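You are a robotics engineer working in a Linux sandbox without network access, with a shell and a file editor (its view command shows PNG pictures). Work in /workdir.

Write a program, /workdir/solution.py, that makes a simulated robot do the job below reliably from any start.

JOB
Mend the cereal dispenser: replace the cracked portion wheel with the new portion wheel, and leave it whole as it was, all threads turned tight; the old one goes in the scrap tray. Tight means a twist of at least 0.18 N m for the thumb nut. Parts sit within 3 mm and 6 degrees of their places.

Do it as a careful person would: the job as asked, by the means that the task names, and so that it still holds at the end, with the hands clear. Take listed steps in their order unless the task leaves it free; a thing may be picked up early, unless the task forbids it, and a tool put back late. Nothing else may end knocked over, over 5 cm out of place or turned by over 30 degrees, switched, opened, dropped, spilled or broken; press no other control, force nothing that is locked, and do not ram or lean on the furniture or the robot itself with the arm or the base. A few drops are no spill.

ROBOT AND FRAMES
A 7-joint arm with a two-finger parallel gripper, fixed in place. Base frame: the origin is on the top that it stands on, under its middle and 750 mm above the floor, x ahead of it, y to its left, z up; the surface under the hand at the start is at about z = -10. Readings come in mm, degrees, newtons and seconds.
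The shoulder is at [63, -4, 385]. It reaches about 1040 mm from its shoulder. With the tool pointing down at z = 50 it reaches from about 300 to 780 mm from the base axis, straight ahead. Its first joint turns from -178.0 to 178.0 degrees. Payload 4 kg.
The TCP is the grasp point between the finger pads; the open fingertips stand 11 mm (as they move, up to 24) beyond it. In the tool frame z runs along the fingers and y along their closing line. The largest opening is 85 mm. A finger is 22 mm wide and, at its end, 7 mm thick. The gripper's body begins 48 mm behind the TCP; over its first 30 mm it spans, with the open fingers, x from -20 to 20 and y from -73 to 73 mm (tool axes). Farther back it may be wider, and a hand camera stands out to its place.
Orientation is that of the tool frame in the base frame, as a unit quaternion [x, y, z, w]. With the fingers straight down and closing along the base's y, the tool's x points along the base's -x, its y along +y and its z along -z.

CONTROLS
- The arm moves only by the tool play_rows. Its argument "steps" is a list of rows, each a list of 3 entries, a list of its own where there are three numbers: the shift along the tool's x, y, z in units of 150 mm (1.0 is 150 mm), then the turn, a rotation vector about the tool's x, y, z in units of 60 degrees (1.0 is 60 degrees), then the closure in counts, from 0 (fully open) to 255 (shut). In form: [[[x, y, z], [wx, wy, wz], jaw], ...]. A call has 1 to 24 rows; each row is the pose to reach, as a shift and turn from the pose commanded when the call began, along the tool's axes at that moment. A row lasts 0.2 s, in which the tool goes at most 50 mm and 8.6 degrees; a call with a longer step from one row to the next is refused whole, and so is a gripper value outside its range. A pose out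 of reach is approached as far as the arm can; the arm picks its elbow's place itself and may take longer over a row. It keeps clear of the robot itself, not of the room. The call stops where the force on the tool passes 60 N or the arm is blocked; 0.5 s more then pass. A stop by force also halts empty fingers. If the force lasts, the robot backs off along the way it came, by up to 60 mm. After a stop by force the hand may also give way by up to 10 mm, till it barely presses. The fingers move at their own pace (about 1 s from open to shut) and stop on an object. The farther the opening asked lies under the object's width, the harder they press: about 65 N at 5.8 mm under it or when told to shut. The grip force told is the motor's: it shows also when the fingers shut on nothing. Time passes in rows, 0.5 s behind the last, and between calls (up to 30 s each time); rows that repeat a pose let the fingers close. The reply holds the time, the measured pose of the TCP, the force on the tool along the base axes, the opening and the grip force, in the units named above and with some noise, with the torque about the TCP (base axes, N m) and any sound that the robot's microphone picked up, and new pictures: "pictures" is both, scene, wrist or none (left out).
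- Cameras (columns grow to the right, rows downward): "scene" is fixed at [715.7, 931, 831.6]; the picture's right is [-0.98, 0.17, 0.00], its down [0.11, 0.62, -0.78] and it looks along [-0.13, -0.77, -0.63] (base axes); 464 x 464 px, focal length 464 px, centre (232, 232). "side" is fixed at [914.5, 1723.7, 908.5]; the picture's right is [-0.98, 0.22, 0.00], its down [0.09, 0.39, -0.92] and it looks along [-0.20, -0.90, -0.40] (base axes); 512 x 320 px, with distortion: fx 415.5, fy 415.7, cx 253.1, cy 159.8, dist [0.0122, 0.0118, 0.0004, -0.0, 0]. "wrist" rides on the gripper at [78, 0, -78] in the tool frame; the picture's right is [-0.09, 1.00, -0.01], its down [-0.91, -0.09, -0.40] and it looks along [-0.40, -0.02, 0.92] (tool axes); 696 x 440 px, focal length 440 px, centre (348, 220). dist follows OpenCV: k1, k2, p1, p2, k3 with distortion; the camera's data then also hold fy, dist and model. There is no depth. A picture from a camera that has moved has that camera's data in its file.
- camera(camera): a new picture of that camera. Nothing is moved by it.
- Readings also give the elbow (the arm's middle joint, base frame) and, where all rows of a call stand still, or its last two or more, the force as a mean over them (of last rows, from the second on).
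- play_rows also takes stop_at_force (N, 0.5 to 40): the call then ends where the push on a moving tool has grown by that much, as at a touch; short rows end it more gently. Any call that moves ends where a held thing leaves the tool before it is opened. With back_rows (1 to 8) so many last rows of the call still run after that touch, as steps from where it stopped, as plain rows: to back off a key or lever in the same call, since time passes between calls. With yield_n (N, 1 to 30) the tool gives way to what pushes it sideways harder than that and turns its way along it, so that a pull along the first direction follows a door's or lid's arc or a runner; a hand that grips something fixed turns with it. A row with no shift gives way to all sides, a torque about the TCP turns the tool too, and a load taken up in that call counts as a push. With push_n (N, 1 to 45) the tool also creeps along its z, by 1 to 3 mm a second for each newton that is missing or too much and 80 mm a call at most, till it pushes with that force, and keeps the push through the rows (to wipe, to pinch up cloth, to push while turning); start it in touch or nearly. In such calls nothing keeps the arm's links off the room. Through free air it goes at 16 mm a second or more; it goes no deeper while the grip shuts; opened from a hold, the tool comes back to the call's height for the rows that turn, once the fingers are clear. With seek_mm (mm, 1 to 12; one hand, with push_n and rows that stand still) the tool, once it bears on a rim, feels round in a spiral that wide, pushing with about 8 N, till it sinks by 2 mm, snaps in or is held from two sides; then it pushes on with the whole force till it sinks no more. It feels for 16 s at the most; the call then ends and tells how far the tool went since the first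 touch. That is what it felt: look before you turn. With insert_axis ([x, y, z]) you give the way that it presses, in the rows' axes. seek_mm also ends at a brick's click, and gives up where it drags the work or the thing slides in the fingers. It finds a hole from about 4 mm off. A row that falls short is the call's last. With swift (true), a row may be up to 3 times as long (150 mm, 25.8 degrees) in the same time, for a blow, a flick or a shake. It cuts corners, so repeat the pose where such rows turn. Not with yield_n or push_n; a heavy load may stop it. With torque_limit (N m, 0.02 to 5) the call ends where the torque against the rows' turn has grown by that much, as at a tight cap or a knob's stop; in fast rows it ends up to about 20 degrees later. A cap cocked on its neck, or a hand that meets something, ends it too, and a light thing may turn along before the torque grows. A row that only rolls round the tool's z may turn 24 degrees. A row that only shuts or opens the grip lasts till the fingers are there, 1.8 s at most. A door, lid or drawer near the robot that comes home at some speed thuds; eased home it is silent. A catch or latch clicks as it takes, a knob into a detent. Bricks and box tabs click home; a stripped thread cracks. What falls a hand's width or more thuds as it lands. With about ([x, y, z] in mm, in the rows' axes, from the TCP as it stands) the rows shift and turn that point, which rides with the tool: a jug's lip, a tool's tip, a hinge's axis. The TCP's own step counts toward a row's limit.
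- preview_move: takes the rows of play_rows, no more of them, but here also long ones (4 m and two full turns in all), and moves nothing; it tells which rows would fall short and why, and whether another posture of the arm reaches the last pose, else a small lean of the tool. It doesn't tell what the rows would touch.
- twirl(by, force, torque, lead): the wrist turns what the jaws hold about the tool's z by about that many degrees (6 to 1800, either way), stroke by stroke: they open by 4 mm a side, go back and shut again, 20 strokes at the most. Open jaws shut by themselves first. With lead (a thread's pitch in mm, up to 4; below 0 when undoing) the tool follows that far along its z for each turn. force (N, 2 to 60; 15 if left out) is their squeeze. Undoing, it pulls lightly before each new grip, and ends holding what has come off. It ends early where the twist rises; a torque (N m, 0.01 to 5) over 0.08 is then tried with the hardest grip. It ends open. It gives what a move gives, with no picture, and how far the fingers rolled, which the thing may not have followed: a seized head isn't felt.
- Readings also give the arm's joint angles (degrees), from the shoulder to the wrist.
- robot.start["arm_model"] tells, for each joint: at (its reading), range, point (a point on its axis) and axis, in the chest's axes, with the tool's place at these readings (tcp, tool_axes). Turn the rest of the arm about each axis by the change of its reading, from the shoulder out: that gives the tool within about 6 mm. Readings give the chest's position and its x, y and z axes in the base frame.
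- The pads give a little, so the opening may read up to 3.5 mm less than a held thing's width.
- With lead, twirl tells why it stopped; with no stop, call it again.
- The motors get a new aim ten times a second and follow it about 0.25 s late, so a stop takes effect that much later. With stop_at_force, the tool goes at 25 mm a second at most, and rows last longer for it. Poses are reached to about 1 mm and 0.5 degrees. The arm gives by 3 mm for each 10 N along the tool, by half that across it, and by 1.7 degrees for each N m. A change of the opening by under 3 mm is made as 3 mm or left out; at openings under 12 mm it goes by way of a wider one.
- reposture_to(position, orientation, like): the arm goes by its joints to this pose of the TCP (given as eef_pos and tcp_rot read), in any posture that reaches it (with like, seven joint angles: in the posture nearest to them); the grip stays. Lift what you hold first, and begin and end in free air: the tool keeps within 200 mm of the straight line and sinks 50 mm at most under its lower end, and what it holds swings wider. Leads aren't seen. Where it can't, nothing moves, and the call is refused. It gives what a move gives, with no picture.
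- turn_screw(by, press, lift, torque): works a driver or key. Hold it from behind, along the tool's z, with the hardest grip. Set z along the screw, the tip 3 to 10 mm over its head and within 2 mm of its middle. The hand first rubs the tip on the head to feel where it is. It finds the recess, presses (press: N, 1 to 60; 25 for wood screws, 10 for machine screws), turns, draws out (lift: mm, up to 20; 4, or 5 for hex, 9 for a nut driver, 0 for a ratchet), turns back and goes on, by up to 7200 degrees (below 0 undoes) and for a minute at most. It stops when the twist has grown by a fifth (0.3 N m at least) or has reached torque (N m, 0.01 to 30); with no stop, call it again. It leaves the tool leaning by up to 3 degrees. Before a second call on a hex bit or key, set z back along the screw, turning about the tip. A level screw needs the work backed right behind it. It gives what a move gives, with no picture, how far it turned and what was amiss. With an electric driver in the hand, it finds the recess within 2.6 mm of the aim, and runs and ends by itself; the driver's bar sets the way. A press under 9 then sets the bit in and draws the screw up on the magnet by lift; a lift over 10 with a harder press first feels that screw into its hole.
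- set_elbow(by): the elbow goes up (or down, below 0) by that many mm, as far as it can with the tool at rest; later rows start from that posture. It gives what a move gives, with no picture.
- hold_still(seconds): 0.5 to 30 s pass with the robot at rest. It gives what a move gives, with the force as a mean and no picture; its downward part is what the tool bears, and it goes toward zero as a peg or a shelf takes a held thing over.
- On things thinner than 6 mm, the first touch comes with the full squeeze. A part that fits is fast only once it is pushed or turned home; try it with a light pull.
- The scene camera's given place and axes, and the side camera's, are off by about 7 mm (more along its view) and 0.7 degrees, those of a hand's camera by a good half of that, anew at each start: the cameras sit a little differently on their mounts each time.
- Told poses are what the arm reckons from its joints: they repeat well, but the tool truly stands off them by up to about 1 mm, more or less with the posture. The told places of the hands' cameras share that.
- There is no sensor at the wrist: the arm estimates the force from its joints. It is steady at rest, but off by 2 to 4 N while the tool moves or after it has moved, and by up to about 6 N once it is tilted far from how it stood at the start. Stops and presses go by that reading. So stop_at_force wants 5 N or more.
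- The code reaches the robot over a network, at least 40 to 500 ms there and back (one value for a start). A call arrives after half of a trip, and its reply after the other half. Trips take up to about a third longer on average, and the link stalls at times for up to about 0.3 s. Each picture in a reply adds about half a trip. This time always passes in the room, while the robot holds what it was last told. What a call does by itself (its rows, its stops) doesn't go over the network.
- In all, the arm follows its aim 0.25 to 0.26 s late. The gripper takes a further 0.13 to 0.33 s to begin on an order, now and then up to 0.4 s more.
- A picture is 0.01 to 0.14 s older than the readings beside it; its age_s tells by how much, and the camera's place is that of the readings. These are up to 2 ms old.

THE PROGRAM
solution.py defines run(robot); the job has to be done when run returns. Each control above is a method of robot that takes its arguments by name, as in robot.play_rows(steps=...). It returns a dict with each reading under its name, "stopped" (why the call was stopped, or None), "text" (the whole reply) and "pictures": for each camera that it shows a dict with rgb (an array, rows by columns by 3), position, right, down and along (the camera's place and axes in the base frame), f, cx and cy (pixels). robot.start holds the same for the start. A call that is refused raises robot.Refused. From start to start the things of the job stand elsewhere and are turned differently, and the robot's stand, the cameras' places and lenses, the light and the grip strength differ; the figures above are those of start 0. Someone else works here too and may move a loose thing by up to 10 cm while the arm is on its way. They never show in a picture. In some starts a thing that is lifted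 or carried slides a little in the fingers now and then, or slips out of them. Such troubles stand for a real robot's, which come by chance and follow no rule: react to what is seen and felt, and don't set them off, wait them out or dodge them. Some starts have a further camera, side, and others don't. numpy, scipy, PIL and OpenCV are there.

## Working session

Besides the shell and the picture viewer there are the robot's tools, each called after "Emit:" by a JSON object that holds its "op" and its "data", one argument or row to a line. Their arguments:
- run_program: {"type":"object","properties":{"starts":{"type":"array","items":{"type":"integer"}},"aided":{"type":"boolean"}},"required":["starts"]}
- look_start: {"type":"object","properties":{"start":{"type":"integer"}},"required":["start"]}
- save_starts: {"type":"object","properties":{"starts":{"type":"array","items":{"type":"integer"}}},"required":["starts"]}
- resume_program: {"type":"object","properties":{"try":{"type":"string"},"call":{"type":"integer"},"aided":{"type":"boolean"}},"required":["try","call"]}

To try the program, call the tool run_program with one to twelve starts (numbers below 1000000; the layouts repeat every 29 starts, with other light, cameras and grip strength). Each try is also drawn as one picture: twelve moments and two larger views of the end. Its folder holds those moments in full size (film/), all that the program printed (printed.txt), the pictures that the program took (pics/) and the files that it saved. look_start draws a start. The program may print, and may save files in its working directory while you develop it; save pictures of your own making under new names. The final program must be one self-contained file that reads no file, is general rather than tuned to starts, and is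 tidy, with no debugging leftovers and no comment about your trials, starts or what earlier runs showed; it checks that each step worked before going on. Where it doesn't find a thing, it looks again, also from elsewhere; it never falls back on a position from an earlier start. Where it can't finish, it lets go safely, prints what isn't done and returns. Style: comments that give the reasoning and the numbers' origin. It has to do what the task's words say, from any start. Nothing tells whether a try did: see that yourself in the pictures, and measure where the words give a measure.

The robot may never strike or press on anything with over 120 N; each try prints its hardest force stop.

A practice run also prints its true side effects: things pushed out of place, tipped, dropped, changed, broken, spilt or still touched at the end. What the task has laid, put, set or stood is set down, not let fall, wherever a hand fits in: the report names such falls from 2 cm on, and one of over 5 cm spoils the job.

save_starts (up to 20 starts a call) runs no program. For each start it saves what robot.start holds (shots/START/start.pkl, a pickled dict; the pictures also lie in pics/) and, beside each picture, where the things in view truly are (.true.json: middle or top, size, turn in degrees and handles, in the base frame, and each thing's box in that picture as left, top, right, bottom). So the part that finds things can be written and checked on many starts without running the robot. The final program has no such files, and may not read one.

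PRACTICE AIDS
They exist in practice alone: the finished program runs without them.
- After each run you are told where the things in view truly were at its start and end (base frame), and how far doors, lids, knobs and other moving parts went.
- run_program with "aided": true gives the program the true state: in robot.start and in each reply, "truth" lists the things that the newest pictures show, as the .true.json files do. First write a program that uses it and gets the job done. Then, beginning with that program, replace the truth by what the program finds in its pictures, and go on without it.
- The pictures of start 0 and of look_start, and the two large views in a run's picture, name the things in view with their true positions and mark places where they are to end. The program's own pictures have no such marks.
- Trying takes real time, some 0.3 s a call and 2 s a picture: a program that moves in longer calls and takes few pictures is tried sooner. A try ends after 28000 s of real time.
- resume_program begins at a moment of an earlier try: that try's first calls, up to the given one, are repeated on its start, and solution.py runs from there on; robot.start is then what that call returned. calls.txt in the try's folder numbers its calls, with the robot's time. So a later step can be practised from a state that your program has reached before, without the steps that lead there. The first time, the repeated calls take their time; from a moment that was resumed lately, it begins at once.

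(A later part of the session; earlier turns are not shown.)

```bash
cd /workdir && cat src/40_arm.py src/50_table.py
```

```text
# ---------------------------------------------------------------- the arm

# From robot.start["arm_model"]: the first joint's axis, the shoulder's height, the wrist's centre
# behind the TCP, and how near and far it can be from the shoulder (243 and 735, less a reserve).
BASE, SHOULDER_Z, WRIST, NEAREST, FARTHEST = np.array([60.0, 0.0]), 385.0, 309.5, 256.0, 724.0
WIDEST = 85.0


class Trouble(Exception):
    """A step has not worked out."""


def finger_tip(width):
    """How far the tips stand beyond the TCP: they swing on 57 mm links, from 11 mm open to 24 shut."""
    return np.sqrt(57 ** 2 - (width / 2 - 5.5) ** 2) - 32.7


def wrist_of(tool):
    """The wrist's centre, counted from the shoulder."""
    return tool[:3, 3] - WRIST * tool[:3, 2] - (*BASE, SHOULDER_Z)


def in_reach(tool):
    return NEAREST <= norm(wrist_of(tool)) <= FARTHEST


def drawn_in(tool):
    """The pose, shifted on its level as far as it takes to come within reach."""
    wrist = wrist_of(tool)
    out = norm(wrist[:2])
    allowed = np.clip(out, NEAREST + 1, np.sqrt((FARTHEST - 1) ** 2 - wrist[2] ** 2))
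    return shifted(tool, *(wrist[:2] * (allowed / out - 1)))


def ducked(tool):
    """The pose, lowered if it is too far out to be reached at its height."""
    wrist = wrist_of(tool)
    return shifted(tool, z=min(np.sqrt(max(FARTHEST ** 2 - wrist[:2] @ wrist[:2], 0)) - wrist[2], 0))


def bearing(place):
    return heading(place[:2] - BASE)


def twist_of(tool):
    """The tool's heading against the arm's, which is about the last joint's angle."""
    return wrapped(yaw_of(tool) - bearing(tool[:2, 3]))


def sweep(start, end, start_twist, step=45.0):
    """Poses from start to end, one for each row.

    They go round the base, as the arm can't pass close by it, and never take the
    last joint through its end.
    """
    def terms(tool, twist):
        lean = turn_of(tool @ inv(pointing_down((0, 0), 0, yaw_of(tool))))
        return np.array([norm(tool[:2, 3] - BASE), bearing(tool[:2, 3]), tool[2, 3], twist, *lean])
    first, last = terms(start, start_twist), terms(end, twist_of(end))
    change = last - first
    length = norm([change[0], np.radians(change[1]) * max(first[0], last[0]), change[2]])
    count = int(max(length / step, norm([change[1] + change[3], *change[4:]]) / 7.8)) + 1
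    poses = []
    for radius, angle, z, twist, *lean in np.linspace(first, last, count + 1)[1:]:
        rotation = turn(lean) @ pointing_down((0, 0), 0, angle + twist)[:3, :3]
        poses.append(ducked(frame((*(BASE + radius * toward(angle)), z), rotation)))
    return poses


class Arm:
    """Moves by poses in the base frame.

    The arm misses its aim by a millimetre or so, and that drifts only over seconds. So all
    rows are counted from the measured pose, which takes most of it out of short moves.
    """

    def __init__(self, robot):
        self.robot, self.opening = robot, WIDEST
        self.note(robot.start)

    def note(self, reply):
        self.reply, self.width = reply, reply["width"]
        self.pose = frame(reply["eef_pos"], Rotation.from_quat(reply["tcp_rot"]).as_matrix())
        joint = reply["joint angles"][6]
        self.twist = joint + wrapped(twist_of(self.pose) - joint)

    def send(self, changes, **options):
        """One call of rows, each a shift and a turn in the tool's axes. True if it ran to its end."""
        jaw = int(np.clip(round(255 * (1 - self.opening / WIDEST)), 0, 255))
        steps = [[list(row[:3] / 150), list(row[3:] / 60), jaw] for row in np.array(changes, float)]
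        self.note(self.robot.play_rows(steps=steps, **options))
        return not self.reply["stopped"] and "out of reach" not in self.reply["text"]

    def follow(self, poses, **options):
        for first in range(0, len(poses), 22):  # 22 rows turn by less than half a turn
            rows = [inv(self.pose) @ pose for pose in poses[first:first + 22]]
            if not self.send([np.r_[row[:3, 3], turn_of(row)] for row in rows], **options):
                return False
        return True

    def go(self, *stations, step=44.0):
        """Moves through free air."""
        poses, twist = [self.pose], self.twist
        for station in stations:
            poses += sweep(poses[-1], station, twist, step)
            twist = twist_of(station)
        if not self.follow(poses[1:] + poses[-1:]):
            raise Trouble("the arm did not arrive: " + (self.reply["stopped"] or "out of reach"))

    def feel(self, tool, force=7.0):
        """Moves straight up or down to a pose. False if it meets something before.

        The force is the least that stands clear of the 2 to 4 N by which the arm's estimate wanders.
        """
        way = self.pose[2, 3] - tool[2, 3]
        heights = np.linspace(way, 0, int(abs(way) / 4.5) + 2)[1:]
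        return self.follow([shifted(tool, z=z) for z in heights], stop_at_force=force)

    def roll(self, degrees, lead, rate, **options):
        """Turns about the tool's z by rate degrees a row and advances by lead mm a turn."""
        shares = np.linspace(0, 1, int(np.ceil(abs(degrees) / rate)) + 1)[1:, None]
        return self.send(shares * (0, 0, lead * degrees / 360, 0, 0, degrees), **options)

    def grip(self, opening):
        self.opening = opening
        self.send([np.zeros(6)])

    def release(self, opening):
        """Eases the squeeze off before opening, as a light part jumps when it is let go at once."""
        for stage in (self.width - 0.5, self.width + 3, opening):
            self.grip(stage)

    def cramped(self):
        """Whether the upper arm leans back or the wrist has turned over, as it can close to the base."""
        _, shoulder, _, _, forearm, wrist, _ = self.reply["joint angles"]
        return shoulder < 0 or wrist < 0 or abs(forearm) > 85

    def unfold(self):
        """Goes high up into the plain posture, in which the hand can turn far either way."""
        self.follow(sweep(self.pose, shifted(self.pose, z=max(400 - self.pose[2, 3], 0)), self.twist))
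        angle, twist = bearing(self.pose[:, 3]), float(np.clip(self.twist, -110, 110))
        out = np.clip(norm(self.pose[:2, 3] - BASE), 380, 560)
        tool = pointing_down(BASE + out * toward(angle), 430, angle + twist)
        if self.cramped():
            self.note(self.robot.reposture_to(position=list(tool[:3, 3]), like=[angle, 20, 0, 80, 0, 80, twist],
                                              orientation=list(Rotation.from_matrix(tool[:3, :3]).as_quat())))
        else:
            self.go(tool)


# ---------------------------------------------------------------- the table

class Table:
    """A map of the table: where its top has been seen bare, and how high the rest can be at most."""

    CELL = 5.0
    TALLEST = 265.0  # the leaflet's height, which is assumed wherever nothing better is known

    def __init__(self, z, axis, views):
        self.z, self.axis = z, axis
        self.cells = grid(BASE, 950, self.CELL)
        self.heights = np.full(self.cells.shape[:2], self.TALLEST)
        beside = np.abs(self.distance(axis) - 180) < 50
        colours = np.vstack([view.level(view.rgb, self.cells, z)[beside & self.in_sight(view)] for view in views])
        self.hue = np.median(self.hue_of(colours), axis=0)
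        for view in views:
            self.add(view)

    @staticmethod
    def hue_of(rgb):
        return np.diff(np.log(rgb + 8), axis=-1)

    def distance(self, place):
        return norm(self.cells - place[:2], axis=-1)

    def at(self, layer, places):
        cell = np.rint((places[..., :2] - self.cells[0, 0]) / self.CELL)
        column, row = np.moveaxis(np.clip(cell, 0, len(layer) - 1).astype(int), -1, 0)
        return layer[row, column]

    def in_sight(self, view):
        """The cells that the view shows, unless the dispenser could be in the way."""
        cover = np.zeros(view.open.shape, np.uint8)
        body = np.vstack([raised(self.axis + arc(radius), self.z + z) for radius, z in ((105, 0), (105, 92), (68, 240))])
        if (carried(inv(view.pose), body)[:, 2] > 0).all():
            paint(cover, [cv2.convexHull(np.float32(view.pixels(body)))[:, 0]])
        return (view.level(view.open * (1 - cover), self.cells, self.z) > 0.99) & (self.distance(view.pose[:, 3]) < 650)

    def bare_in(self, view):
        """The cells that look like the bare top: smooth, of its hue, and as bright as most of it."""
        rgb = cv2.GaussianBlur(view.rgb, (0, 0), 1.6)
        rough = cv2.morphologyEx(np.log(rgb + 8), cv2.MORPH_GRADIENT, np.ones((7, 7))).mean(-1)
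        plain = (rough < 0.07) & (norm(self.hue_of(rgb) - self.hue, axis=-1) < 0.08)
        plain = (view.level(np.float32(plain), self.cells, self.z) > 0.99) & self.in_sight(view)
        plain = cv2.morphologyEx(np.uint8(plain), cv2.MORPH_OPEN, np.ones((3, 3)))
        count, patches, stats, _ = cv2.connectedComponentsWithStats(plain, connectivity=4)
        light = np.log(view.level(rgb.mean(-1), self.cells, self.z) + 8)
        large = [i for i in range(1, count) if stats[i, cv2.CC_STAT_AREA] > 250]
        return np.isin(patches, [i for i in large
                                 if abs(np.median(light[patches == i]) - np.median(light[plain > 0])) < 0.25])

    def add(self, view):
        """Lowers the heights under every line of sight that ends on the bare top."""
        bare, eye = self.bare_in(view), view.pose[:3, 3]
        for height in np.arange(0, min(self.TALLEST, eye[2] - self.z - 30), 20):
            ends = eye[:2] + (self.cells - eye[:2]) / (1 - height / (eye[2] - self.z))
            self.heights[self.at(bare, ends) & (self.heights > height)] = height

    def room(self, height):
        """How far each cell is from anything over that height, and from the table's edge."""
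        low = self.heights <= height
        # Other tables stand close by; only the top that the dispenser stands on counts.
        _, patches = cv2.connectedComponents(np.uint8(low | (self.distance(self.axis) < 150)), connectivity=4)
        low &= patches == self.at(patches, self.axis)
        return self.CELL * cv2.distanceTransform(np.uint8(low), cv2.DIST_L2, 5)

    def tray_in(self, view):
        """The middle of the scrap tray, a red square of 135 to 155 mm with a rim 30 mm high, or None."""
        cells = grid(view.pose[:2, 3], 600, 2.5)
        ruddy = np.float32(view.channel(red) / (10 - view.channel(dark)) > 0.4)
        covered = np.minimum(*(view.level(ruddy, cells, self.z + z) for z in (0, 28))) > 0.5
        unseen = np.minimum(*(view.level(view.open, cells, self.z + z) for z in (0, 28))) < 0.99
        unseen = cv2.dilate(np.uint8(unseen), np.ones((5, 5)))
        for loop in cv2.findContours(np.uint8(covered), cv2.RETR_EXTERNAL, cv2.CHAIN_APPROX_NONE)[0]:
            middle, sides, _ = cv2.minAreaRect(loop)
            whole = unseen[loop[:, 0, 1], loop[:, 0, 0]].mean() < 0.1
            if whole and 120 < 2.5 * min(sides) and 2.5 * max(sides) < 175 and cv2.contourArea(loop) > 0.87 * np.prod(sides):
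                return cells[0, 0] + 2.5 * np.array(middle)
        return None
```

```bash
cd /workdir && cat src/60_hand.py
```

```text
# ---------------------------------------------------------------- handling parts

def underside():
    """Points on the hand's underside in the tool's axes, with 12 mm to spare all round."""
    blocks = (((-23, 23), (-48, 48), 24),  # fingertips, opened for the widest part
              ((-32, 32), (-70, 70), -10),  # their links
              ((-57, 57), (-85, 85), -48),  # the body
              ((57, 117), (-60, 60), -58))  # the camera
    return np.array([(x, y, z) for xs, ys, z in blocks for x in np.linspace(*xs, 6) for y in np.linspace(*ys, 9)])


class Hand:
    """Looks for parts, takes them, carries them, and sets them on the table or on their seats."""

    UNDERSIDE = underside()
    SPINDLE, POSTS, CORNERS = 173.0, 126.0, 112.0  # the bare dispenser's heights, and its base's half diagonal
    GAP = 22.0  # how much wider than a part the fingers open
    TWIST = 135.0  # the last joint ends at 178 degrees; the elbow's swing can take up the rest

    def __init__(self, robot, parts):
        self.robot, self.parts = robot, parts
        self.arm, self.eye = Arm(robot), Eye()
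        self.mount = inv(self.arm.pose) @ View(robot.start["pictures"]["wrist"]).told
        self.table = None
        self.berths = {}  # the middle, radius and top that parts will have on the table
        self.held = self.hold = None  # the part in the fingers, and its pose in the tool's axes

    # ---- looking

    def look(self):
        view = View(self.robot.camera(camera="wrist")["pictures"]["wrist"])
        view.pose = view.told @ self.eye.fault
        view.hide_fingers(self.arm.pose, self.arm.width)
        return view

    def look_at(self, place, z, distance, twist=None, lean=0.0):
        """A view with that point in its middle, or as near to it as the arm's reach allows."""
        angle = bearing(place)
        twist = np.clip(self.arm.twist, -110, 110) if twist is None else twist
        rotation = turn((*(lean * toward(angle)), 0)) @ pointing_down((0, 0), 0, angle + twist)[:3, :3]
        sight = rotation @ (self.mount[:3, 3] + distance * self.mount[:3, 2])
        self.travel(drawn_in(frame(raised(place[:2], z) - sight, rotation)))
        return self.look()

    def search(self, near):
        """Views of the table: of a place from two sides, then of all within reach, the nearest first."""
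        side = 1 if self.arm.twist > 0 else -1
        places = [BASE + out * toward(angle) for out, step in ((330, 40), (600, 24)) for angle in range(-120, 121, step)]
        places.sort(key=lambda place: norm(place - near[:2]))
        for place, twist in [(near[:2], 90 * side)] + [(place, -90 * side) for place in (near[:2], *places)]:
            view = self.look_at(place, self.eye.table, 440, twist)
            self.table.add(view)
            yield view, place

    def seated(self, part):
        return part is not self.held and part.pose is not None and part.pose[2, 3] > self.eye.table + 60

    def spot(self, part, view, middle, reach):
        """Notes the part's pose if the view shows it standing on the table or sitting on its seat."""
        pose = self.eye.find(view, part, middle[:2], self.eye.table, reach)
        if pose is None and norm(middle[:2] - self.table.axis) < reach:
            pose = self.eye.find(view, part, self.table.axis, self.eye.level(part.seat), 10)
        if pose is not None:
            self.note(part, pose)
        return pose is not None

    @staticmethod
    def note(part, pose):
        """Of the turns at which the part looks the same, this keeps the one that it had."""
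        if part.pose is not None:
            change = wrapped(yaw_of(pose) - yaw_of(part.pose))
            real = wrapped(change, part.period) if part.period else 0
            pose = pose @ upright((0, 0), 0, real - change)
        part.pose = pose

    def locate(self, part, near):
        if not any(self.spot(part, view, place, 260) for view, place in self.search(near)):
            raise Trouble(f"the {part.name} is nowhere to be seen")

    # ---- keeping clear

    def standing(self, apart_from):
        """The middle, radius and top of the dispenser's fixed pieces and of the parts."""
        scale = self.eye.scale
        things = [(self.table.axis, scale * self.CORNERS, self.eye.level(self.POSTS)),
                  (self.table.axis, 20, self.eye.level(self.SPINDLE))]
        return things + [(part.pose[:2, 3], scale * part.shape.radius, part.pose[2, 3] + scale * part.shape.height)
                         for part in self.parts if part.pose is not None and part is not apart_from]

    def overlap(self, points, apart_from):
        """How deep each of the points lies in whatever may stand at its place."""
        tops = self.eye.table + self.table.at(self.table.heights, points)
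        tops[norm(points[:, :2] - self.table.axis, axis=1) < self.CORNERS + 25] = self.eye.table
        for middle, radius, top in self.standing(apart_from):
            tops[(norm(points[:, :2] - middle, axis=1) < radius) & (tops < top)] = top
        return tops - points[:, 2]

    def awkwardness(self, tool, part):
        """A cost for working on a part with the tool there: reach counts most, then room for the hand."""
        reached = in_reach(tool) and in_reach(shifted(tool, z=70))
        twist = abs(twist_of(tool))
        crowding = np.maximum(self.overlap(carried(tool, self.UNDERSIDE), part), 0).mean()
        return 1e4 * (not reached) + 1e3 * (twist > self.TWIST) + 20 * crowding + 0.05 * twist

    def travel(self, tool):
        """Goes to a pose: straight up, across over all that stands on the way, and straight down.

        Below the height that is known to be clear, the hand feels its way.
        """
        if self.table is None:
            self.arm.go(tool)
            return
        if self.arm.cramped() and tool[2, 3] + norm((tool - self.arm.pose)[:2, 3]) > 200:
            self.arm.unfold()
        start, points = self.arm.pose, self.UNDERSIDE
        if self.held:  # the part may slide down as far as the fingertips
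            radius = self.eye.scale * self.held.shape.radius + 12
            foot = np.vstack([arc(share * radius) for share in (0.1, 0.4, 0.7, 1)])
            points = np.vstack([points, carried(self.hold, raised(foot, -self.held.depth))])
        way = [start] + sweep(start, tool, self.arm.twist, 15)
        clear = [pose[2, 3] + self.overlap(carried(pose, points), self.held).max() for pose in way]

        def above(pose, z):
            return shifted(pose, z=max(z - pose[2, 3], 0))
        first, last, low = above(start, max(clear) + 12), above(tool, max(clear) + 12), above(tool, clear[-1] + 3)
        self.arm.go(first, first, last, last, low)  # a repeated pose keeps the arm from cutting the corner
        if low[2, 3] > tool[2, 3] and not (self.arm.feel(tool) or self.arm.feel(tool)):
            trace("met", tool, self.arm.pose)

    def reserve(self, part):
        """Picks a place on the bare table for the part, close to the dispenser and with room for the hand.

        It is best well inside the arm's reach, so that the part stays there if someone moves it.
        """
        table, scale = self.table, self.eye.scale
        self.berths.pop(part, None)
        room, headroom = table.room(0), table.room(80)
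        for middle, extent, top in self.standing(part) + list(self.berths.values()):
            room = np.minimum(room, table.distance(middle) - extent)
            if top > self.eye.table + 80:
                headroom = np.minimum(headroom, table.distance(middle) - extent)
        radius, out = max(scale * part.shape.radius, 35), np.abs(table.distance(BASE) - 490)
        cost = table.distance(table.axis)
        for want, weight, most in ((radius + 28 - room, 12, 18), (115 - headroom, 5, 45), (out - 120, 4, 90)):
            cost += np.where(want > most, np.inf, weight * np.maximum(want, 0))
        if np.isinf(cost.min()):
            return False
        self.berths[part] = (table.cells.reshape(-1, 2)[cost.argmin()], radius, self.eye.level(part.shape.height))
        return True

    # ---- taking

    def grasps(self, part):
        """The poses, in the part's axes, from which the tool can grip it, each with a cost of its own.

        Leaning about the closing line brings parts at the edge of the workspace within reach.
        """
        scale = self.eye.scale
        for yaw in np.arange(22.5, 360, 45) if part.period == 45 else np.arange(0, 360, 15):
            # A keyed part's tab, along its y, has to be in the camera's sight.
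            blind = part.period == 360 and abs(wrapped(yaw - 90)) > 65
            for aside in {-scale * part.wall, scale * part.wall}:
                for lean in (0, -10, 10, -20, 20):
                    tips = scale * part.shape.height - part.depth + 11 * np.sin(np.radians(abs(lean)))
                    grasp = nudged(pointing_down((0, 0), tips, yaw), (0, aside, 0, 0, lean, 0))
                    yield grasp @ frame((0, 0, -finger_tip(scale * part.width))), 30 * blind + 10 * abs(lean)

    def best_grasp(self, part):
        places = [part.pose] if part.home is None else [part.pose, part.home]
        return min(self.grasps(part), key=lambda choice: choice[1] + sum(
            self.awkwardness(place @ choice[0], part) for place in places))[0]

    def straddle(self, part, tool):
        """Lowers the open fingers round the part. False if they land on something."""
        self.arm.go(shifted(tool, z=part.depth + 8), step=20)
        return self.arm.feel(tool) or self.arm.feel(tool) or self.arm.pose[2, 3] < tool[2, 3] + 3

    def stays(self, part, leeway):
        """Looks whether the part is where it was thought to be, and finds it again if not."""
        expected = part.pose
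        if self.seated(part):
            return True
        if not self.spot(part, self.look(), expected[:2, 3], 110):
            part.pose = None
            return False
        return norm((part.pose - expected)[:3, 3]) < leeway and norm(turn_of(inv(expected) @ part.pose)) < 10

    def approach(self, part):
        """Brings the open fingers round the part, following it if it is moved meanwhile."""
        near = self.arm.pose[:2, 3]
        for _ in range(6):
            if part.pose is None:
                self.locate(part, near)
            grasp, near = self.best_grasp(part), part.pose[:2, 3]
            self.arm.opening = self.eye.scale * part.width + self.GAP
            hover = shifted(part.pose @ grasp, z=part.depth + 40)
            self.travel(hover)
            if self.arm.pose[2, 3] > hover[2, 3] + 10:
                break
            if self.stays(part, 8):
                down = self.straddle(part, part.pose @ grasp)
                if self.stays(part, 4) and down:
                    return
                self.arm.go(hover, step=20)
        raise Trouble(f"the fingers do not get round the {part.name}")

    def close_on(self, part):
        self.arm.grip(0)
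        self.held, self.hold = part, inv(self.arm.pose) @ part.pose
        self.hold[1, 3] = np.sign(self.hold[1, 3]) * self.eye.scale * part.wall  # the pads centre what they grip
        self.check_grip()

    def gripping(self):
        """The opening reads up to 3.5 mm under a part's width, and under 2 mm with nothing in it."""
        return (self.held is not None and self.arm.reply["grasp_force"] > 4 and self.arm.width > 2
                and abs(self.arm.width - self.eye.scale * self.held.width) < 4)

    def check_grip(self):
        if not self.gripping():
            raise Trouble(f"the {self.held.name} is not between the fingers")

    def take(self, part):
        self.approach(part)
        seated = self.seated(part)
        self.close_on(part)
        trace("gripped", part, self.arm.pose @ self.hold)
        self.lift(part.entry + 6 if seated else 8)

    def lift(self, by):
        tool = shifted(self.arm.pose, z=by)
        for _ in range(2):
            self.arm.feel(tool, 25)
            self.check_grip()
            if self.arm.pose[2, 3] > tool[2, 3] - 4:
                return
        raise Trouble(f"the {self.held.name} does not come free")

    def measure_hold(self):
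        """Sees how the part sits in the fingers now, as it may have slid."""
        view, tool = self.look(), self.arm.pose
        pads = tool @ frame((0, 0, finger_tip(self.arm.width) - self.held.depth / 2))
        guesses = [nudged(pads, (0, 0, slide, 0, swivel, 0)) @ inv(pads) @ tool @ self.hold
                   for slide in range(0, self.held.depth, 6) for swivel in (0, -12, 12)]
        fits = [self.eye.fit(view, self.held, guess, Eye.HELD, pads) for guess in guesses]
        best = max(support for _, support in fits)
        pose, support = next(fit for fit in fits if fit[1] > best - 0.08)  # the least change that fits as well
        trace("hold", self.held, tool @ self.hold, pose, support)
        if support > Eye.SURE:
            self.hold = inv(tool) @ pose

    # ---- setting down

    def foot(self):
        return (self.arm.pose @ self.hold)[2, 3]

    def lower(self, goal):
        """Lowers the part till it bears on something, 4 mm past the goal at most. Gives its height over the goal."""
        tool, z = goal @ inv(self.hold), goal[2, 3]
        for _ in range(4):
            before = self.foot()
            free = self.arm.feel(shifted(tool, z=z - 4 - (tool @ self.hold)[2, 3]))
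            tool = self.arm.pose
            self.check_grip()
            # A stop in mid-air may be the estimate's noise; a real one comes again at the same height.
            if free or self.foot() < z + 2.5 or before - self.foot() < 1.5:
                break
        return self.foot() - z

    def let_go(self, pose):
        part, self.held = self.held, None
        part.pose = pose
        self.arm.release(self.eye.scale * part.width + self.GAP)
        self.arm.go(shifted(self.arm.pose, z=part.depth + 40), step=20)

    def set_down(self, place, floor=0.0):
        """Stands the part at a place on the table, or on a floor that is so much higher."""
        part, z = self.held, self.eye.table + floor
        tool = min((upright(place, z, yaw) @ inv(self.hold) for yaw in range(0, 360, 10)),
                   key=lambda tool: self.awkwardness(tool, part))
        self.travel(shifted(tool, z=60))  # over a wheel's height, in case one has been moved here
        self.check_grip()
        if self.lower(tool @ self.hold) > 5:
            self.measure_hold()
        if self.foot() > z + 10:
            self.table.heights[self.table.distance(place) < part.shape.radius] = 60
            raise Trouble(f"something is in the way of the {part.name}")
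        pose = self.arm.pose @ self.hold
        trace("down", part, pose, z)
        self.let_go(upright(pose[:2, 3], z, yaw_of(pose)))

    def park(self):
        if not self.reserve(self.held):
            raise Trouble(f"there is no room on the table for the {self.held.name}")
        self.set_down(self.berths.pop(self.held)[0])

    def offer(self, goal, rest):
        """Lowers the part over the goal till it stops at most rest mm above it; one try for each value taken.

        Where it catches on a rim, it is lifted, measured again and tried a little to one side.
        """
        part = self.held
        entry = self.eye.scale * part.entry
        self.travel(shifted(goal, z=entry + 20) @ inv(self.hold))
        asides = [(0, 0), (0, 0), *(1.1 * toward(np.arange(6) * 60)), *(2.2 * toward(np.arange(6) * 60 + 30))]
        for count, aside in enumerate(asides):
            self.check_grip()
            if count % 4 < 2:
                self.measure_hold()
            swivel = (0, 0, 2, -2)[count % 4] * (part.period == 360)
            aim = shifted(goal @ upright((0, 0), 0, swivel), *aside)
            self.arm.go(shifted(aim, z=entry + 6) @ inv(self.hold), step=20)
            left = self.lower(aim)
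            trace("offer", part, count, left, self.arm.pose @ self.hold)
            if left > rest and count % 4 == 1:
                self.measure_hold()
            if self.foot() < goal[2, 3] + rest:
                yield
            self.lift(goal[2, 3] + entry + 20 - self.foot())
        raise Trouble(f"the {part.name} does not go onto its seat")

    def seat(self):
        """Puts the part on its seat and sees that it sits there after the fingers have left."""
        part = self.held
        next(self.offer(part.home, 3.0))
        self.let_go(part.home)
        pose, support = self.eye.fit(self.look(), part, part.home, Eye.LOOSE)
        trace("seated", part, part.home, pose, support)

    def recover(self):
        """Gets the hand free and empty after a mishap. What it still holds is set on the table."""
        part, z = self.held, self.arm.pose[2, 3]
        if self.gripping():
            over_dispenser = norm((self.arm.pose @ self.hold)[:2, 3] - self.table.axis) < self.CORNERS
            rise = max(self.eye.level(part.seat + part.entry) - self.foot(), 0) * over_dispenser + 10
            self.arm.feel(shifted(self.arm.pose, z=rise), 25)
            if self.gripping() and self.arm.pose[2, 3] > z + rise - 5:
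                self.park()
                return
        self.held = None
        if part:
            part.pose = None
        self.arm.release(min(self.arm.width + 12, WIDEST))
        self.arm.feel(ducked(shifted(self.arm.pose, z=50)), 25)
```

```bash
cd /workdir && cat src/70_job.py dev/harness.py build.sh
```

```text
# ---------------------------------------------------------------- the thumb nut

class Thread:
    """Runs the thumb nut off and on with strokes of the wrist."""

    PITCH = 1.25  # M8, as measured from the nut's rise
    STROKE = 270.0  # six of its eight lobes, so that the pads meet flats each time
    STROKES = 14  # it takes about eight
    # The nut needs 0.18 N m. The torque estimate is good to about 0.25 N m, hence the margin.
    TIGHT = 0.55

    def __init__(self, hand, nut):
        self.hand, self.arm, self.nut = hand, hand.arm, nut

    def tool(self, z, twist):
        axis = self.hand.table.axis
        return pointing_down(axis, z, bearing(axis) + twist)

    def regrip(self, z, twist, squeeze):
        """Opens, swings the hand to about that twist by whole lobes, and squeezes by so many mm."""
        arm, width = self.arm, self.hand.eye.scale * self.nut.width
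        swing = self.nut.period * round((arm.twist - twist) / self.nut.period)
        end = self.tool(z, arm.twist - swing)
        arm.grip(width + 10)
        if swing:
            arm.roll(swing, 0, 23)
        arm.go(end)
        arm.grip(width - squeeze)
        self.hand.check_grip()

    def holds(self):
        """Whether the nut is on its thread: then it does not follow a pull of about 10 N."""
        arm, start = self.arm, self.arm.pose[2, 3]
        for pull in range(3):
            arm.go(shifted(arm.pose, z=3 if pull else 6), step=3)
            self.hand.check_grip()
            trace("pull", arm.pose[2, 3] - start, arm.reply["force"])
            if arm.pose[2, 3] > start + 2.5 or arm.reply["force"][2] < -6:
                break
        return arm.pose[2, 3] <= start + 2.5

    def undo(self):
        """Unscrews the nut and lifts it off."""
        hand, arm, nut = self.hand, self.arm, self.nut
        z = (nut.home @ next(hand.grasps(nut))[0])[2, 3]
        flats = yaw_of(nut.pose) + nut.period / 2 - bearing(hand.table.axis)
        first = wrapped(flats + self.STROKE / 2, nut.period) - self.STROKE / 2
        arm.opening = hand.eye.scale * nut.width + hand.GAP
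        hand.travel(self.tool(z + 50, first))
        hand.close_on(nut, self.tool(z, first))
        for stroke in range(1, self.STROKES):
            arm.roll(-self.STROKE, self.PITCH, 23)
            if not self.holds():
                arm.grip(0)
                hand.lift(10)
                return
            self.regrip(z + min(stroke * self.PITCH * self.STROKE / 360, 8.5), first, 3)
        raise Trouble("the thumb nut does not come off")

    def do_up(self):
        """Starts the held nut on its thread, runs it down and tightens it."""
        hand, arm, nut = self.hand, self.arm, self.nut
        goal = upright(hand.table.axis, nut.home[2, 3], yaw_of(self.tool(0, self.STROKE / 2) @ hand.hold))
        for _ in hand.offer(goal, 12):
            z = arm.pose[2, 3]
            arm.go(shifted(arm.pose, z=-1))
            arm.roll(self.STROKE, self.PITCH, 23)
            if self.holds():
                break
        turned = self.STROKE
        for _ in range(self.STROKES):
            self.regrip(z - min(self.PITCH * turned / 360, 8), self.STROKE / 2, 3)
            before = arm.twist
            free = arm.roll(self.STROKE, self.PITCH, 23, torque_limit=0.5)
            turned += before - arm.twist
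            trace("stroke", free, turned, arm.reply["torque"], arm.reply["force"], arm.width)
            if not free and self.tighten(z - min(self.PITCH * turned / 360, 8)):
                hand.let_go(nut.home)
                pose, support = hand.eye.fit(hand.look(), nut, nut.home, Eye.LOOSE)
                trace("seated", nut, nut.home, pose, support)
                return
        raise Trouble("the thumb nut does not get tight")

    def tighten(self, z):
        """Turns on in small steps with the hardest grip. True once the nut resists enough."""
        self.regrip(z, 0, WIDEST)
        slack = self.arm.reply["torque"][2]
        for _ in range(16):
            self.arm.roll(1.2, self.PITCH, 0.6)
            twist = self.arm.reply["torque"][2] - slack
            trace("tighten", twist, self.arm.twist, twist_of(self.arm.pose), self.arm.width)
            if twist > self.TIGHT:
                return True
        return False


# ---------------------------------------------------------------- the job

class Repair:
    def __init__(self, robot):
        self.robot = robot
        *parts, self.cup = make_parts()
        self.lid, self.hopper, self.nut, self.stirrer, self.baffle, self.old, self.new = parts
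        self.hand = Hand(robot, parts)
        self.arm, self.eye = self.hand.arm, self.hand.eye
        self.thread = Thread(self.hand, self.nut)
        self.sightings = []

    def walk_round(self, part, place, z, far):
        """Views of a seated part from three sides and from above. Notes where it is found in them."""
        side, views = 1 if self.arm.twist > 0 else -1, []
        for twist, lean, distance in ((90, 20, far), (0, 0, far - 30), (-90, 20, far), (-30, -20, far)):
            views.append(self.hand.look_at(place, z + part.shape.level, distance, side * twist, side * lean))
            if part.home is None:
                pose = self.eye.find(views[-1], part, place, z, 60, Eye.ROUGH)
            else:
                pose, self.eye.last = self.eye.fit(views[-1], part, part.home, Eye.STANDING / 2)
            trace("walk", part, pose, self.eye.last)
            if pose is not None:
                self.sightings.append((part, views[-1], pose))
        return views

    def find_dispenser(self):
        """Finds the lid, first where the room's cameras suggest. Gives the views taken of it."""
        afar = [View(picture) for name, picture in self.robot.start["pictures"].items() if name != "wrist"]
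        all_round = [BASE + out * toward(angle) for out in (430, 620) for angle in range(-100, 101, 25)]
        z = self.eye.level(self.lid.seat)
        for guess in dispenser_guesses(afar) + all_round:
            view = self.hand.look_at(guess, z, 310, 110 if self.arm.twist > 0 else -110)
            pose = self.eye.find(view, self.lid, guess, z, 160, Eye.ROUGH)
            trace("guess", guess, pose, self.eye.last)
            if pose is None:
                continue
            self.sightings = [(self.lid, view, pose)]
            views = [view] + self.walk_round(self.lid, pose[:2, 3], z, 220)
            poses = len(self.sightings) >= 4 and self.eye.calibrate(self.sightings)
            if poses:
                return poses[self.lid][:2, 3], views
        raise Trouble("the dispenser is nowhere to be seen")

    def centre_on(self, axis):
        """Takes a newly measured axis and new heights for the seats and for the parts on them."""
        self.hand.table.axis = axis
        for part in self.hand.parts:
            seated = part is not self.new and (part.pose is None or self.hand.seated(part))
            known = part.pose if seated else part.home
            part.home = upright(axis, self.eye.level(part.seat), 0 if known is None else yaw_of(known))
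            if seated:
                part.pose = part.home
        trace("centre", axis, self.eye.scale, self.eye.table, self.eye.fault)

    def survey(self):
        """Measures the dispenser, maps the table, and sees that the new wheel and the tray are there."""
        hand = self.hand
        self.arm.unfold()
        axis, views = self.find_dispenser()
        side = 1 if self.arm.twist > 0 else -1
        views.append(hand.look_at(axis, self.eye.level(self.lid.seat), 310, 110 * side))
        for way in (side, -side):
            angle = bearing(axis) - 20 * way
            self.arm.go(drawn_in(pointing_down(BASE + 470 * toward(angle), 450, angle + 70 * way)))
            views.append(hand.look())
        for view in views:
            view.pose = view.told @ self.eye.fault
        hand.table = Table(self.eye.table, axis, views)
        self.centre_on(axis)
        if not any(hand.spot(self.new, view, axis, 450) for view in views[::-1]):
            hand.locate(self.new, axis)
        self.tray = self.find_tray(axis, views[::-1])
        for _ in chain([None], hand.search(axis)):  # more of the table is looked at until there is room
            hand.berths.clear()
            if all(hand.reserve(part) for part in (self.hopper, self.baffle, self.lid, self.stirrer, self.nut)):
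                break
        else:
            raise Trouble("there is no room on the table for the parts")
        trace("survey", self.new.pose, self.tray, hand.table.heights)

    def find_tray(self, near, views=()):
        for view in chain(views, (view for view, _ in self.hand.search(near))):
            middle = self.hand.table.tray_in(view)
            if middle is not None:
                return middle
        raise Trouble("the scrap tray is nowhere to be seen")

    def measure(self, part, *others):
        """Measures the axis anew on a part that has come to light, and how the others are turned."""
        views = self.walk_round(part, self.hand.table.axis, self.eye.level(part.seat), 230)
        poses = sum(seen is part for seen, _, _ in self.sightings) >= 2 and self.eye.calibrate(self.sightings)
        if not poses:
            raise Trouble(f"the {part.name} can't be made out")
        part.pose = poses[part]
        self.centre_on(poses.get(self.cup, poses[self.lid])[:2, 3])
        for view in views:
            self.hand.table.add(view)
        for other in others:
            poses = (self.eye.find(view, other, self.hand.table.axis, other.home[2, 3], 10) for view in views)
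            yaws = np.array([yaw_of(pose) for pose in poses if pose is not None])
            trace("yaws", other, yaws)
            if len(yaws):
                yaw = heading(toward(yaws * 360 / other.period).sum(0)) * other.period / 360
                other.pose = other.home = upright(self.hand.table.axis, other.home[2, 3], yaw)

    def bring(self, part, deliver):
        """Takes a part and delivers it, beginning again after a mishap."""
        for _ in range(5):
            try:
                if part is self.nut and self.hand.seated(part):
                    self.thread.undo()
                else:
                    self.hand.take(part)
                deliver()
                return
            except Trouble as trouble:
                print(f"{str(trouble)[:90]}; beginning again with the {part.name}")
                trace("trouble", str(trouble))
                self.hand.recover()
        raise Trouble(f"the {part.name} could not be moved")

    def scrap(self):
        """Stands the old wheel in the tray, and sees that the tray is still round it."""
        self.hand.set_down(self.tray, 5)
        self.tray = self.find_tray(self.tray)
        if norm(self.old.pose[:2, 3] - self.tray) > 20:
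            raise Trouble("the scrap tray has been moved")

    def work(self):
        hand = self.hand
        self.survey()
        self.bring(self.lid, hand.park)
        self.bring(self.hopper, hand.park)
        self.baffle.home = None
        self.measure(self.baffle, self.nut, self.stirrer)
        self.cup.home = upright(hand.table.axis, self.eye.level(self.cup.seat), yaw_of(self.baffle.home))
        for part in (self.nut, self.stirrer, self.baffle):
            self.bring(part, hand.park)
        self.tray = self.find_tray(self.tray)
        self.measure(self.cup, self.old)
        self.baffle.home[:3, :3] = self.cup.pose[:3, :3]
        self.bring(self.old, self.scrap)
        self.new.home = self.old.home
        for part in (self.new, self.baffle, self.stirrer):
            self.bring(part, hand.seat)
        self.bring(self.nut, self.thread.do_up)
        for part in (self.hopper, self.lid):
            self.bring(part, hand.seat)


def run(robot):
    Repair(robot).work()


# ---- development harness
import pickle, traceback, time as _time
np.set_printoptions(suppress=True, precision=2, linewidth=170)
class _Tap:
    def __init__(s, robot):
        s._r = robot; s.start = robot.start; s.Refused = robot.Refused; s.log = [('start', {}, robot.start)]
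        s.truth = {t['name']: t for t in robot.start.get('truth', [])}
    def __getattr__(s, name):
        def call(**kw):
            r = getattr(s._r, name)(**kw)
            s.log.append((name, kw, r))
            s.truth.update({t['name']: t for t in r.get('truth', []) or []})
            for line in r['text'].split('\n'):
                if line.startswith(('sound', 'heard')) or 'out of reach' in line: print('   [%d] %s' % (len(s.log) - 1, line[:200]))
            if r['stopped'] and 'grew' not in r['stopped'] and 'stop_at_force' not in kw: print('   [%d] t=%.0f STOP %s' % (len(s.log) - 1, r['time'], r['stopped'][:90]))
            return r
        return call
_run = run
TRACE = []; DATA = True
def trace(*a):
    TRACE.append((len(TAP.log) - 1,) + tuple(x.name if isinstance(x, Part) else np.array(x) if isinstance(x, np.ndarray) else x for x in a))
def dbg(*a):
    print('   [%d] t=%.0f' % (len(TAP.log) - 1, TAP.log[-1][2].get('time', -1)), *a)
def run(robot):
    global TAP
    TAP = _Tap(robot); t0 = _time.time()
    try:
        _run(TAP)
    except Exception:
        print('CRASH', traceback.format_exc().strip().split('\n')[-1][:120]); open('crash.txt', 'w').write(traceback.format_exc())
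    print('real %.0f s, cpu %.0f, calls %d' % (_time.time() - t0, _time.process_time(), len(TAP.log) - 1)); pickle.dump(TRACE, open('trace.pkl', 'wb'))
    log = []
    for n, kw, r in TAP.log:
        r = dict(r); r['pictures'] = {k: {a: b for a, b in p.items() if a != 'rgb'} for k, p in (r.get('pictures') or {}).items()}
        log.append((n, kw, r))
    pickle.dump(log, open('log.pkl', 'wb'))
#!/bin/bash
# dev build: sources + harness
cat /workdir/src/*.py /workdir/dev/harness.py > /workdir/solution.py && python3 -m py_compile /workdir/solution.py && echo built
```

```bash
cd /workdir && cat src/30_view.py src/35_eye.py; cat dev/sub.py; cat dev/tl.py; ls; ls runs 2>/dev/null | tail -5
```

```text
# ---------------------------------------------------------------- seeing

class View:
    """A picture together with the camera that took it."""

    def __init__(self, picture):
        axes = np.column_stack([picture["right"], picture["down"], picture["along"]])
        self.told = self.pose = frame(picture["position"], Rotation.from_matrix(axes).as_matrix())
        self.rgb = np.float32(picture["rgb"])
        self.focal = np.array([picture["f"], picture.get("fy", picture["f"])])
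        self.centre = np.array([picture["cx"], picture["cy"]]) - 0.5  # counted from a pixel's middle
        self.bend = picture.get("dist", (0, 0))[:2]  # the further terms stay under a pixel
        self.open = np.ones(self.rgb.shape[:2], np.float32)
        self.channels = {}

    def channel(self, colour):
        if colour not in self.channels:
            self.channels[colour] = cv2.GaussianBlur(colour(self.rgb), (0, 0), 0.9)
        return self.channels[colour]

    def pixels(self, points, pose=None):
        seen = carried(inv(self.pose if pose is None else pose), points)
        flat = seen[..., :2] / np.maximum(seen[..., 2:], 1e-3)
        spread = np.minimum((flat ** 2).sum(-1, keepdims=True), 1.5)
        return flat * (1 + self.bend[0] * spread + self.bend[1] * spread ** 2) * self.focal + self.centre

    def hide_fingers(self, tool, width):
        """Marks the pixels that the fingers cover: a pad 22 by 7 mm, and the wider link behind it."""
        cover = np.zeros(self.open.shape, np.uint8)
        tip = finger_tip(width)
        for side in (-1, 1):
            corners = np.array([(x, side * (width / 2 + y), tip + z) for x in (-12, 12)
                                for y, z in ((-0.8, 1.5), (9, 1.5), (20, -14), (24, -60), (-0.8, -60))])
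            paint(cover, [cv2.convexHull(np.float32(self.pixels(carried(tool, corners))))[:, 0]])
        self.open = np.float32(1 - cover)

    def level(self, image, cells, z):
        """The image as it lies on the level z, at an array of x, y cells."""
        return sample(image, self.pixels(raised(cells, z)))


def sample(image, pixels):
    """The image's values at a two-dimensional array of pixels; 0 outside it."""
    pixels = np.float32(np.clip(pixels, -9, 9999))
    return cv2.remap(image, pixels[..., 0], pixels[..., 1], cv2.INTER_LINEAR)


def dispenser_guesses(views):
    """Likely places of the dispenser in pictures from afar, the likeliest first.

    From the side it is a dark lid over an orange band over a white cup on a dark base.
    """
    places = grid((300, 0), 850, 10)
    places = places[np.abs(norm(places - BASE, axis=-1) - 520) < 300]
    total = np.zeros(len(places))
    for view in views:
        rgb = cv2.GaussianBlur(view.rgb, (0, 0), 0.8) / np.median(view.rgb.reshape(-1, 3), axis=0)
        offset = view.pose[:2, 3] - places
        facing = np.degrees(np.arctan2(offset[:, 1], offset[:, 0]))[:, None]
        front, all_round = facing + np.linspace(-70, 70, 9), facing + np.arange(0, 360, 30)
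        best = np.zeros(len(places))
        for scale in (0.88, 0.92, 0.96, 1.0, 1.04):  # covers the sizes and the table's height
            def ring(radius, z, angles):
                return view.level(rgb, places[:, None] + scale * radius * toward(angles), scale * z)
            band, cup = ring(63, 122, front), ring(64, 103, front)
            lid, base = ring(48, 234, all_round), ring(76, 88, front)
            bright = np.maximum(white(cup), 0.05)
            signs = (red(band) / (band.max(-1) + 0.1) / 0.4, (bright - base.max(-1)) / (bright + 0.2) / 0.5,
                     (1 - lid.max(-1)) / 0.5, 1 - np.ptp(lid, axis=-1) / 0.3, 1 - red(cup) / bright)
            best = np.maximum(best, np.prod([np.clip(sign, 0, 1).mean(1) for sign in signs], axis=0))
        total += best
    guesses = []
    while len(guesses) < 4 and total.max() > 0:
        guesses.append(places[total.argmax()])
        total[norm(places - guesses[-1], axis=1) < 120] = 0
    return guesses


def robust_solution(misses, start, tolerance):
    """The unknowns that bring the misses (pixels) nearest to 0, ignoring those far over tolerance.

    The unknowns are counted in their expected spreads round 0. Neighbouring edge
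    points err together, so each counts as if it were good to only 2 pixels.
    """
    unknowns, steps = np.array(start, float), np.eye(len(start))
    for _ in range(6):
        miss = misses(unknowns)
        slopes = np.array([misses(unknowns + 1e-3 * step) - miss for step in steps]) / 1e-3
        weighted = slopes / (1 + (miss / tolerance) ** 2) ** 2 / 2 ** 2
        unknowns -= np.linalg.solve(weighted @ slopes.T + steps, weighted @ miss + unknowns)
    return unknowns


class Match:
    """A part's outline in a view, and the strongest edge within reach pixels of each of its points."""

    def __init__(self, view, part, pose, scale, reach):
        def project(points):
            return view.pixels(carried(pose, scale * points))
        points, along, out = part.shape.outline(carried(inv(pose), view.pose[:3, 3]) / scale)
        pixels = project(points)
        tangent = unit(project(points + 0.3 * along) - pixels)
        normal = tangent[:, ::-1] * (1, -1)
        normal *= np.sign((normal * (project(points + 0.3 * out) - pixels)).sum(1))[:, None]
        offsets = np.arange(-reach - 1, reach + 1.1, 0.5)
        line = pixels[:, None] + offsets[:, None] * normal[:, None]
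        image = view.channel(part.colour)
        profile = sum(sample(image, line + aside * tangent[:, None]) for aside in (-2, 0, 2)) / 3
        free = sample(view.open, line) > 0.99
        fall = (profile[:, :-2] - profile[:, 2:]) * (free[:, :-2] & free[:, 2:])
        rows, peak = np.arange(len(fall)), fall[:, 1:-1].argmax(1) + 1
        before, top, after = (fall[rows, peak + i] for i in (-1, 0, 1))
        offset = offsets[peak + 1] + 0.25 * (before - after) / np.minimum(before - 2 * top + after, -1e-6)
        visible = free[:, np.abs(offsets) <= 2].all(1)
        found = visible & (top > 1.5) & (top >= before) & (top >= after) & (before * after > 0)
        self.view, self.points, self.normal = view, points[found], normal[found]
        self.pixels = (pixels + offset[:, None] * normal)[found]
        self.visible = visible.mean()
        self.support = (found & (np.abs(offset) < 1.6)).sum() / max(visible.sum(), 30)

    def misses(self, pose, scale, camera=None):
        pixels = self.view.pixels(carried(pose, scale * self.points), camera)
        return ((pixels - self.pixels) * self.normal).sum(1)


class Eye:
    """Finds the parts in the hand camera's pictures."""

    # How far a first guess may be off: mm along and degrees about the part's axes.
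    STANDING, ROUGH, LOOSE = np.array([(8, 8, 0.2, 0.1, 0.1, 8), (15, 15, 15, 0, 0, 8), (5, 5, 5, 6, 6, 8)])
    # Between the pads a part can slide and swivel, but hardly move along their closing line.
    HELD = np.array((4, 0.3, 4, 0.5, 6, 6))
    # Edges of the background support an outline to about 0.3; those of the part itself to 0.7 or more.
    SURE = 0.55

    def __init__(self):
        self.scale, self.table = 0.98, -5.0  # the middles of their ranges, until they are measured
        self.fault = np.eye(4)  # the camera's true place, counted from the one told

    def level(self, height):
        """The z of a nominal height over the table."""
        return self.table + self.scale * height

    def fit(self, view, part, pose, slack, pivot=None):
        """Draws a pose onto the edges in the view. Gives it with the share of the outline that fits.

        The slack is counted in the axes of pivot, by default those of the part's top.
        """
        if pivot is None:
            pivot = pose @ frame((0, 0, part.shape.height * self.scale))
        slack = np.r_[slack[:5], slack[5] if part.period else 0]

        def posed(unknowns):
            return nudged(pivot, unknowns * slack) @ inv(pivot) @ pose
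        unknowns = np.zeros(6)
        widest = slack[0] * view.focal[0] / norm((pivot - view.pose)[:3, 3])
        for reach in np.rint(np.geomspace(max(widest, 6), 2.6, 5)):
            match = Match(view, part, posed(unknowns), self.scale, reach)
            unknowns = robust_solution(lambda u: match.misses(posed(u), self.scale), unknowns, reach / 2)
        match = Match(view, part, posed(unknowns), self.scale, 6)
        return posed(unknowns), match.support * min(match.visible / 0.3, 1)

    def candidates(self, view, part, middle, z, reach):
        """Upright poses round middle at which the part's colour fills its shape best."""
        eye, level = view.pose[:3, 3], z + part.shape.level * self.scale
        margin = 2 * int(part.shape.radius / 2 + 15)
        cells = grid(middle, reach + margin, 2.0)
        image = view.level(view.channel(part.colour), cells, level)
        seen = view.level(view.open, cells, level) > 0.99
        if not seen.any():
            return []
        image[~seen] = np.median(image[seen])

        def score(yaw):
            def project(points):
                ray = carried(upright(middle, z, yaw), self.scale * points) - eye
                return (eye[:2] + ray[:, :2] * (level - eye[2]) / ray[:, 2:] - middle[:2] + margin) / 2.0
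            return cv2.filter2D(image, -1, part.shape.pattern(project, margin + 1))
        yaws = np.arange(0, max(part.period, 1), 7.5)
        scores = [score(yaw) for yaw in yaws]
        best, turned = np.max(scores, axis=0), yaws[np.argmax(scores, axis=0)]
        best[(norm(cells - middle[:2], axis=-1) > reach) | (best < cv2.dilate(best, np.ones((15, 15))))] = 0
        peaks = [np.unravel_index(i, best.shape) for i in np.argsort(-best, axis=None)[:3]]
        return [upright(cells[i], z, turned[i]) for i in peaks if best[i] > max(1, 0.4 * best.max())]

    def find(self, view, part, middle, z, reach, slack=STANDING):
        """The part's pose if it stands within reach of middle with its foot near z, else None."""
        best, most = None, self.SURE
        for pose in self.candidates(view, part, np.asarray(middle), z, reach):
            pose, support = self.fit(view, part, pose, slack)
            if support > most:
                best, most = pose, support
        self.last = most
        return best

    def calibrate(self, sightings):
        """Measures the camera's fault, the table's height and the dispenser's scale.

        They are what makes seated parts, seen from several sides, come out at the same place.
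        sightings holds (part, view, pose found in it). Gives the parts' poses, or None if they don't agree.
        """
        parts = list(dict.fromkeys(part for part, _, _ in sightings))
        firsts = {part: pose for part, _, pose in sightings}

        def unpack(unknowns):
            # The spreads of the fault follow the task's figures for a hand camera.
            fault = nudged(np.eye(4), unknowns[:6] * (3.5, 3.5, 8, 0.35, 0.35, 0.35))
            table, scale = -5 + 6 * unknowns[6], 0.98 + 0.04 * unknowns[7]
            poses = {part: upright(firsts[part][:2, 3] + 30 * own[:2], table + scale * part.seat,
                                   yaw_of(firsts[part]) + 10 * own[2] * bool(part.period))
                     for part, own in zip(parts, unknowns[8:].reshape(-1, 3))}
            return fault, table, scale, poses

        def misses(unknowns):
            fault, _, scale, poses = unpack(unknowns)
            return np.concatenate([match.misses(poses[part], scale, match.view.told @ fault)
                                   for part, match in matches])
        unknowns = np.zeros(8 + 3 * len(parts))
        matches = [(part, Match(view, part, pose, self.scale, 3)) for part, view, pose in sightings]
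        for tolerance in (40, 8, 2):
            unknowns = robust_solution(misses, unknowns, tolerance)
        for reach in (4, 2, 0):
            self.fault, self.table, self.scale, poses = unpack(unknowns)
            for _, view, _ in sightings:
                view.pose = view.told @ self.fault
            if reach:
                matches = [(part, Match(view, part, poses[part], self.scale, reach)) for part, view, _ in sightings]
                unknowns = robust_solution(misses, unknowns, reach / 2)
        supports = [Match(view, part, poses[part], self.scale, 6).support for part, view, _ in sightings]
        trace("calibrate", np.array(supports))
        return poses if np.median(supports) > self.SURE else None
def sub(p,*pairs):
    s=open(p).read()
    for a,b in pairs:
        assert a in s,(p,a)
        s=s.replace(a,b)
    open(p,'w').write(s)
def between(p,a,b,new):
    s=open(p).read(); i=s.index(a); j=s.index(b,i) if b else len(s)
    open(p,'w').write(s[:i]+new+s[j:])
"""timeline: tl.py run first last [-t only traces]"""
exec(open('/workdir/dev/all.py').read())
TN={'lid':'hopper lid','hopper':'cereal hopper','thumb nut':'thumb nut','stirrer':'cereal stirrer','baffle plate':'baffle plate','cracked wheel':'cracked portion wheel','new wheel':'portion wheel'}
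def true_sz(s):
    T=start_truth(s%29); names=['cracked portion wheel','baffle plate','cereal stirrer','thumb nut','cereal hopper','hopper lid','portion wheel']
    h=[90,142,116,136,142,162,162.3,178.3,120,230,222,256,0,52]
    return np.polyfit(h,np.concatenate([T[n]['foot_top_z'] for n in names]),1),T
def f(x):
    if isinstance(x,np.ndarray) and x.shape==(4,4): return '(%.1f %.1f %.1f y%.1f t%.1f)'%(*x[:3,3],yaw_of(x),tilt_of(x))
    if isinstance(x,np.ndarray) and x.size>20: return '..'
    if isinstance(x,(float,np.floating)): return '%.3g'%x
    return str(x)
def timeline(d,a=0,b=10**6,only=False):
    L=Log(d); TR=pickle.load(open(L.d+'/trace.pkl','rb')); print(d,true_sz(L.start)[0])
    last={}
    for i,(n,kw,r) in enumerate(L.log):
        T=L.truth(i); ch=[]
        for k,t in T.items():
            v=(t.get('centre',t.get('top')),t['yaw'],t.get('tilt'),t.get('foot_top_z',[0])[0])
            if k in last and last[k]!=v: ch.append('%s %d %d foot %d y%d t%s'%(k[:12],*v[0][:2],v[3],v[1],v[2]))
            last[k]=v
        if not a<=i<=b: continue
        if n=='camera':
            if ch or not only: print(i,'PIC',L.files[i].split('/')[-1][:4],'TRUE' if ch else '',*ch)
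        elif not only:
            p,w=L.state(i); print(i,'t%.0f'%r['time'],len(kw.get('steps',[])),*['%s=%s'%(k[:6],v) for k,v in kw.items() if k!='steps'],'%.1f %.1f %.1f tw%.0f'%(*p[:3,3],twist_of(p)),'w',w,'g%.0f'%r['grasp_force'],'F%.0f %.0f %.0f'%tuple(r['force']),'Tz',r['torque'][2],(r['stopped'] or '')[11:40],*ch)
        for t in TR:
            if t[0]==i: print('   ',i,*map(f,t[1:]))
if __name__=='__main__':
    A=[x for x in sys.argv[1:] if x!='-t']; timeline(A[0],*map(int,A[1:]),only='-t' in sys.argv)
__pycache__
build.sh
dev
pics
runs
shots
solution.py
src
start0
summ.py
summ2.py
v
018_start39
018_start40
018_start41
018_start42
018_start43
```

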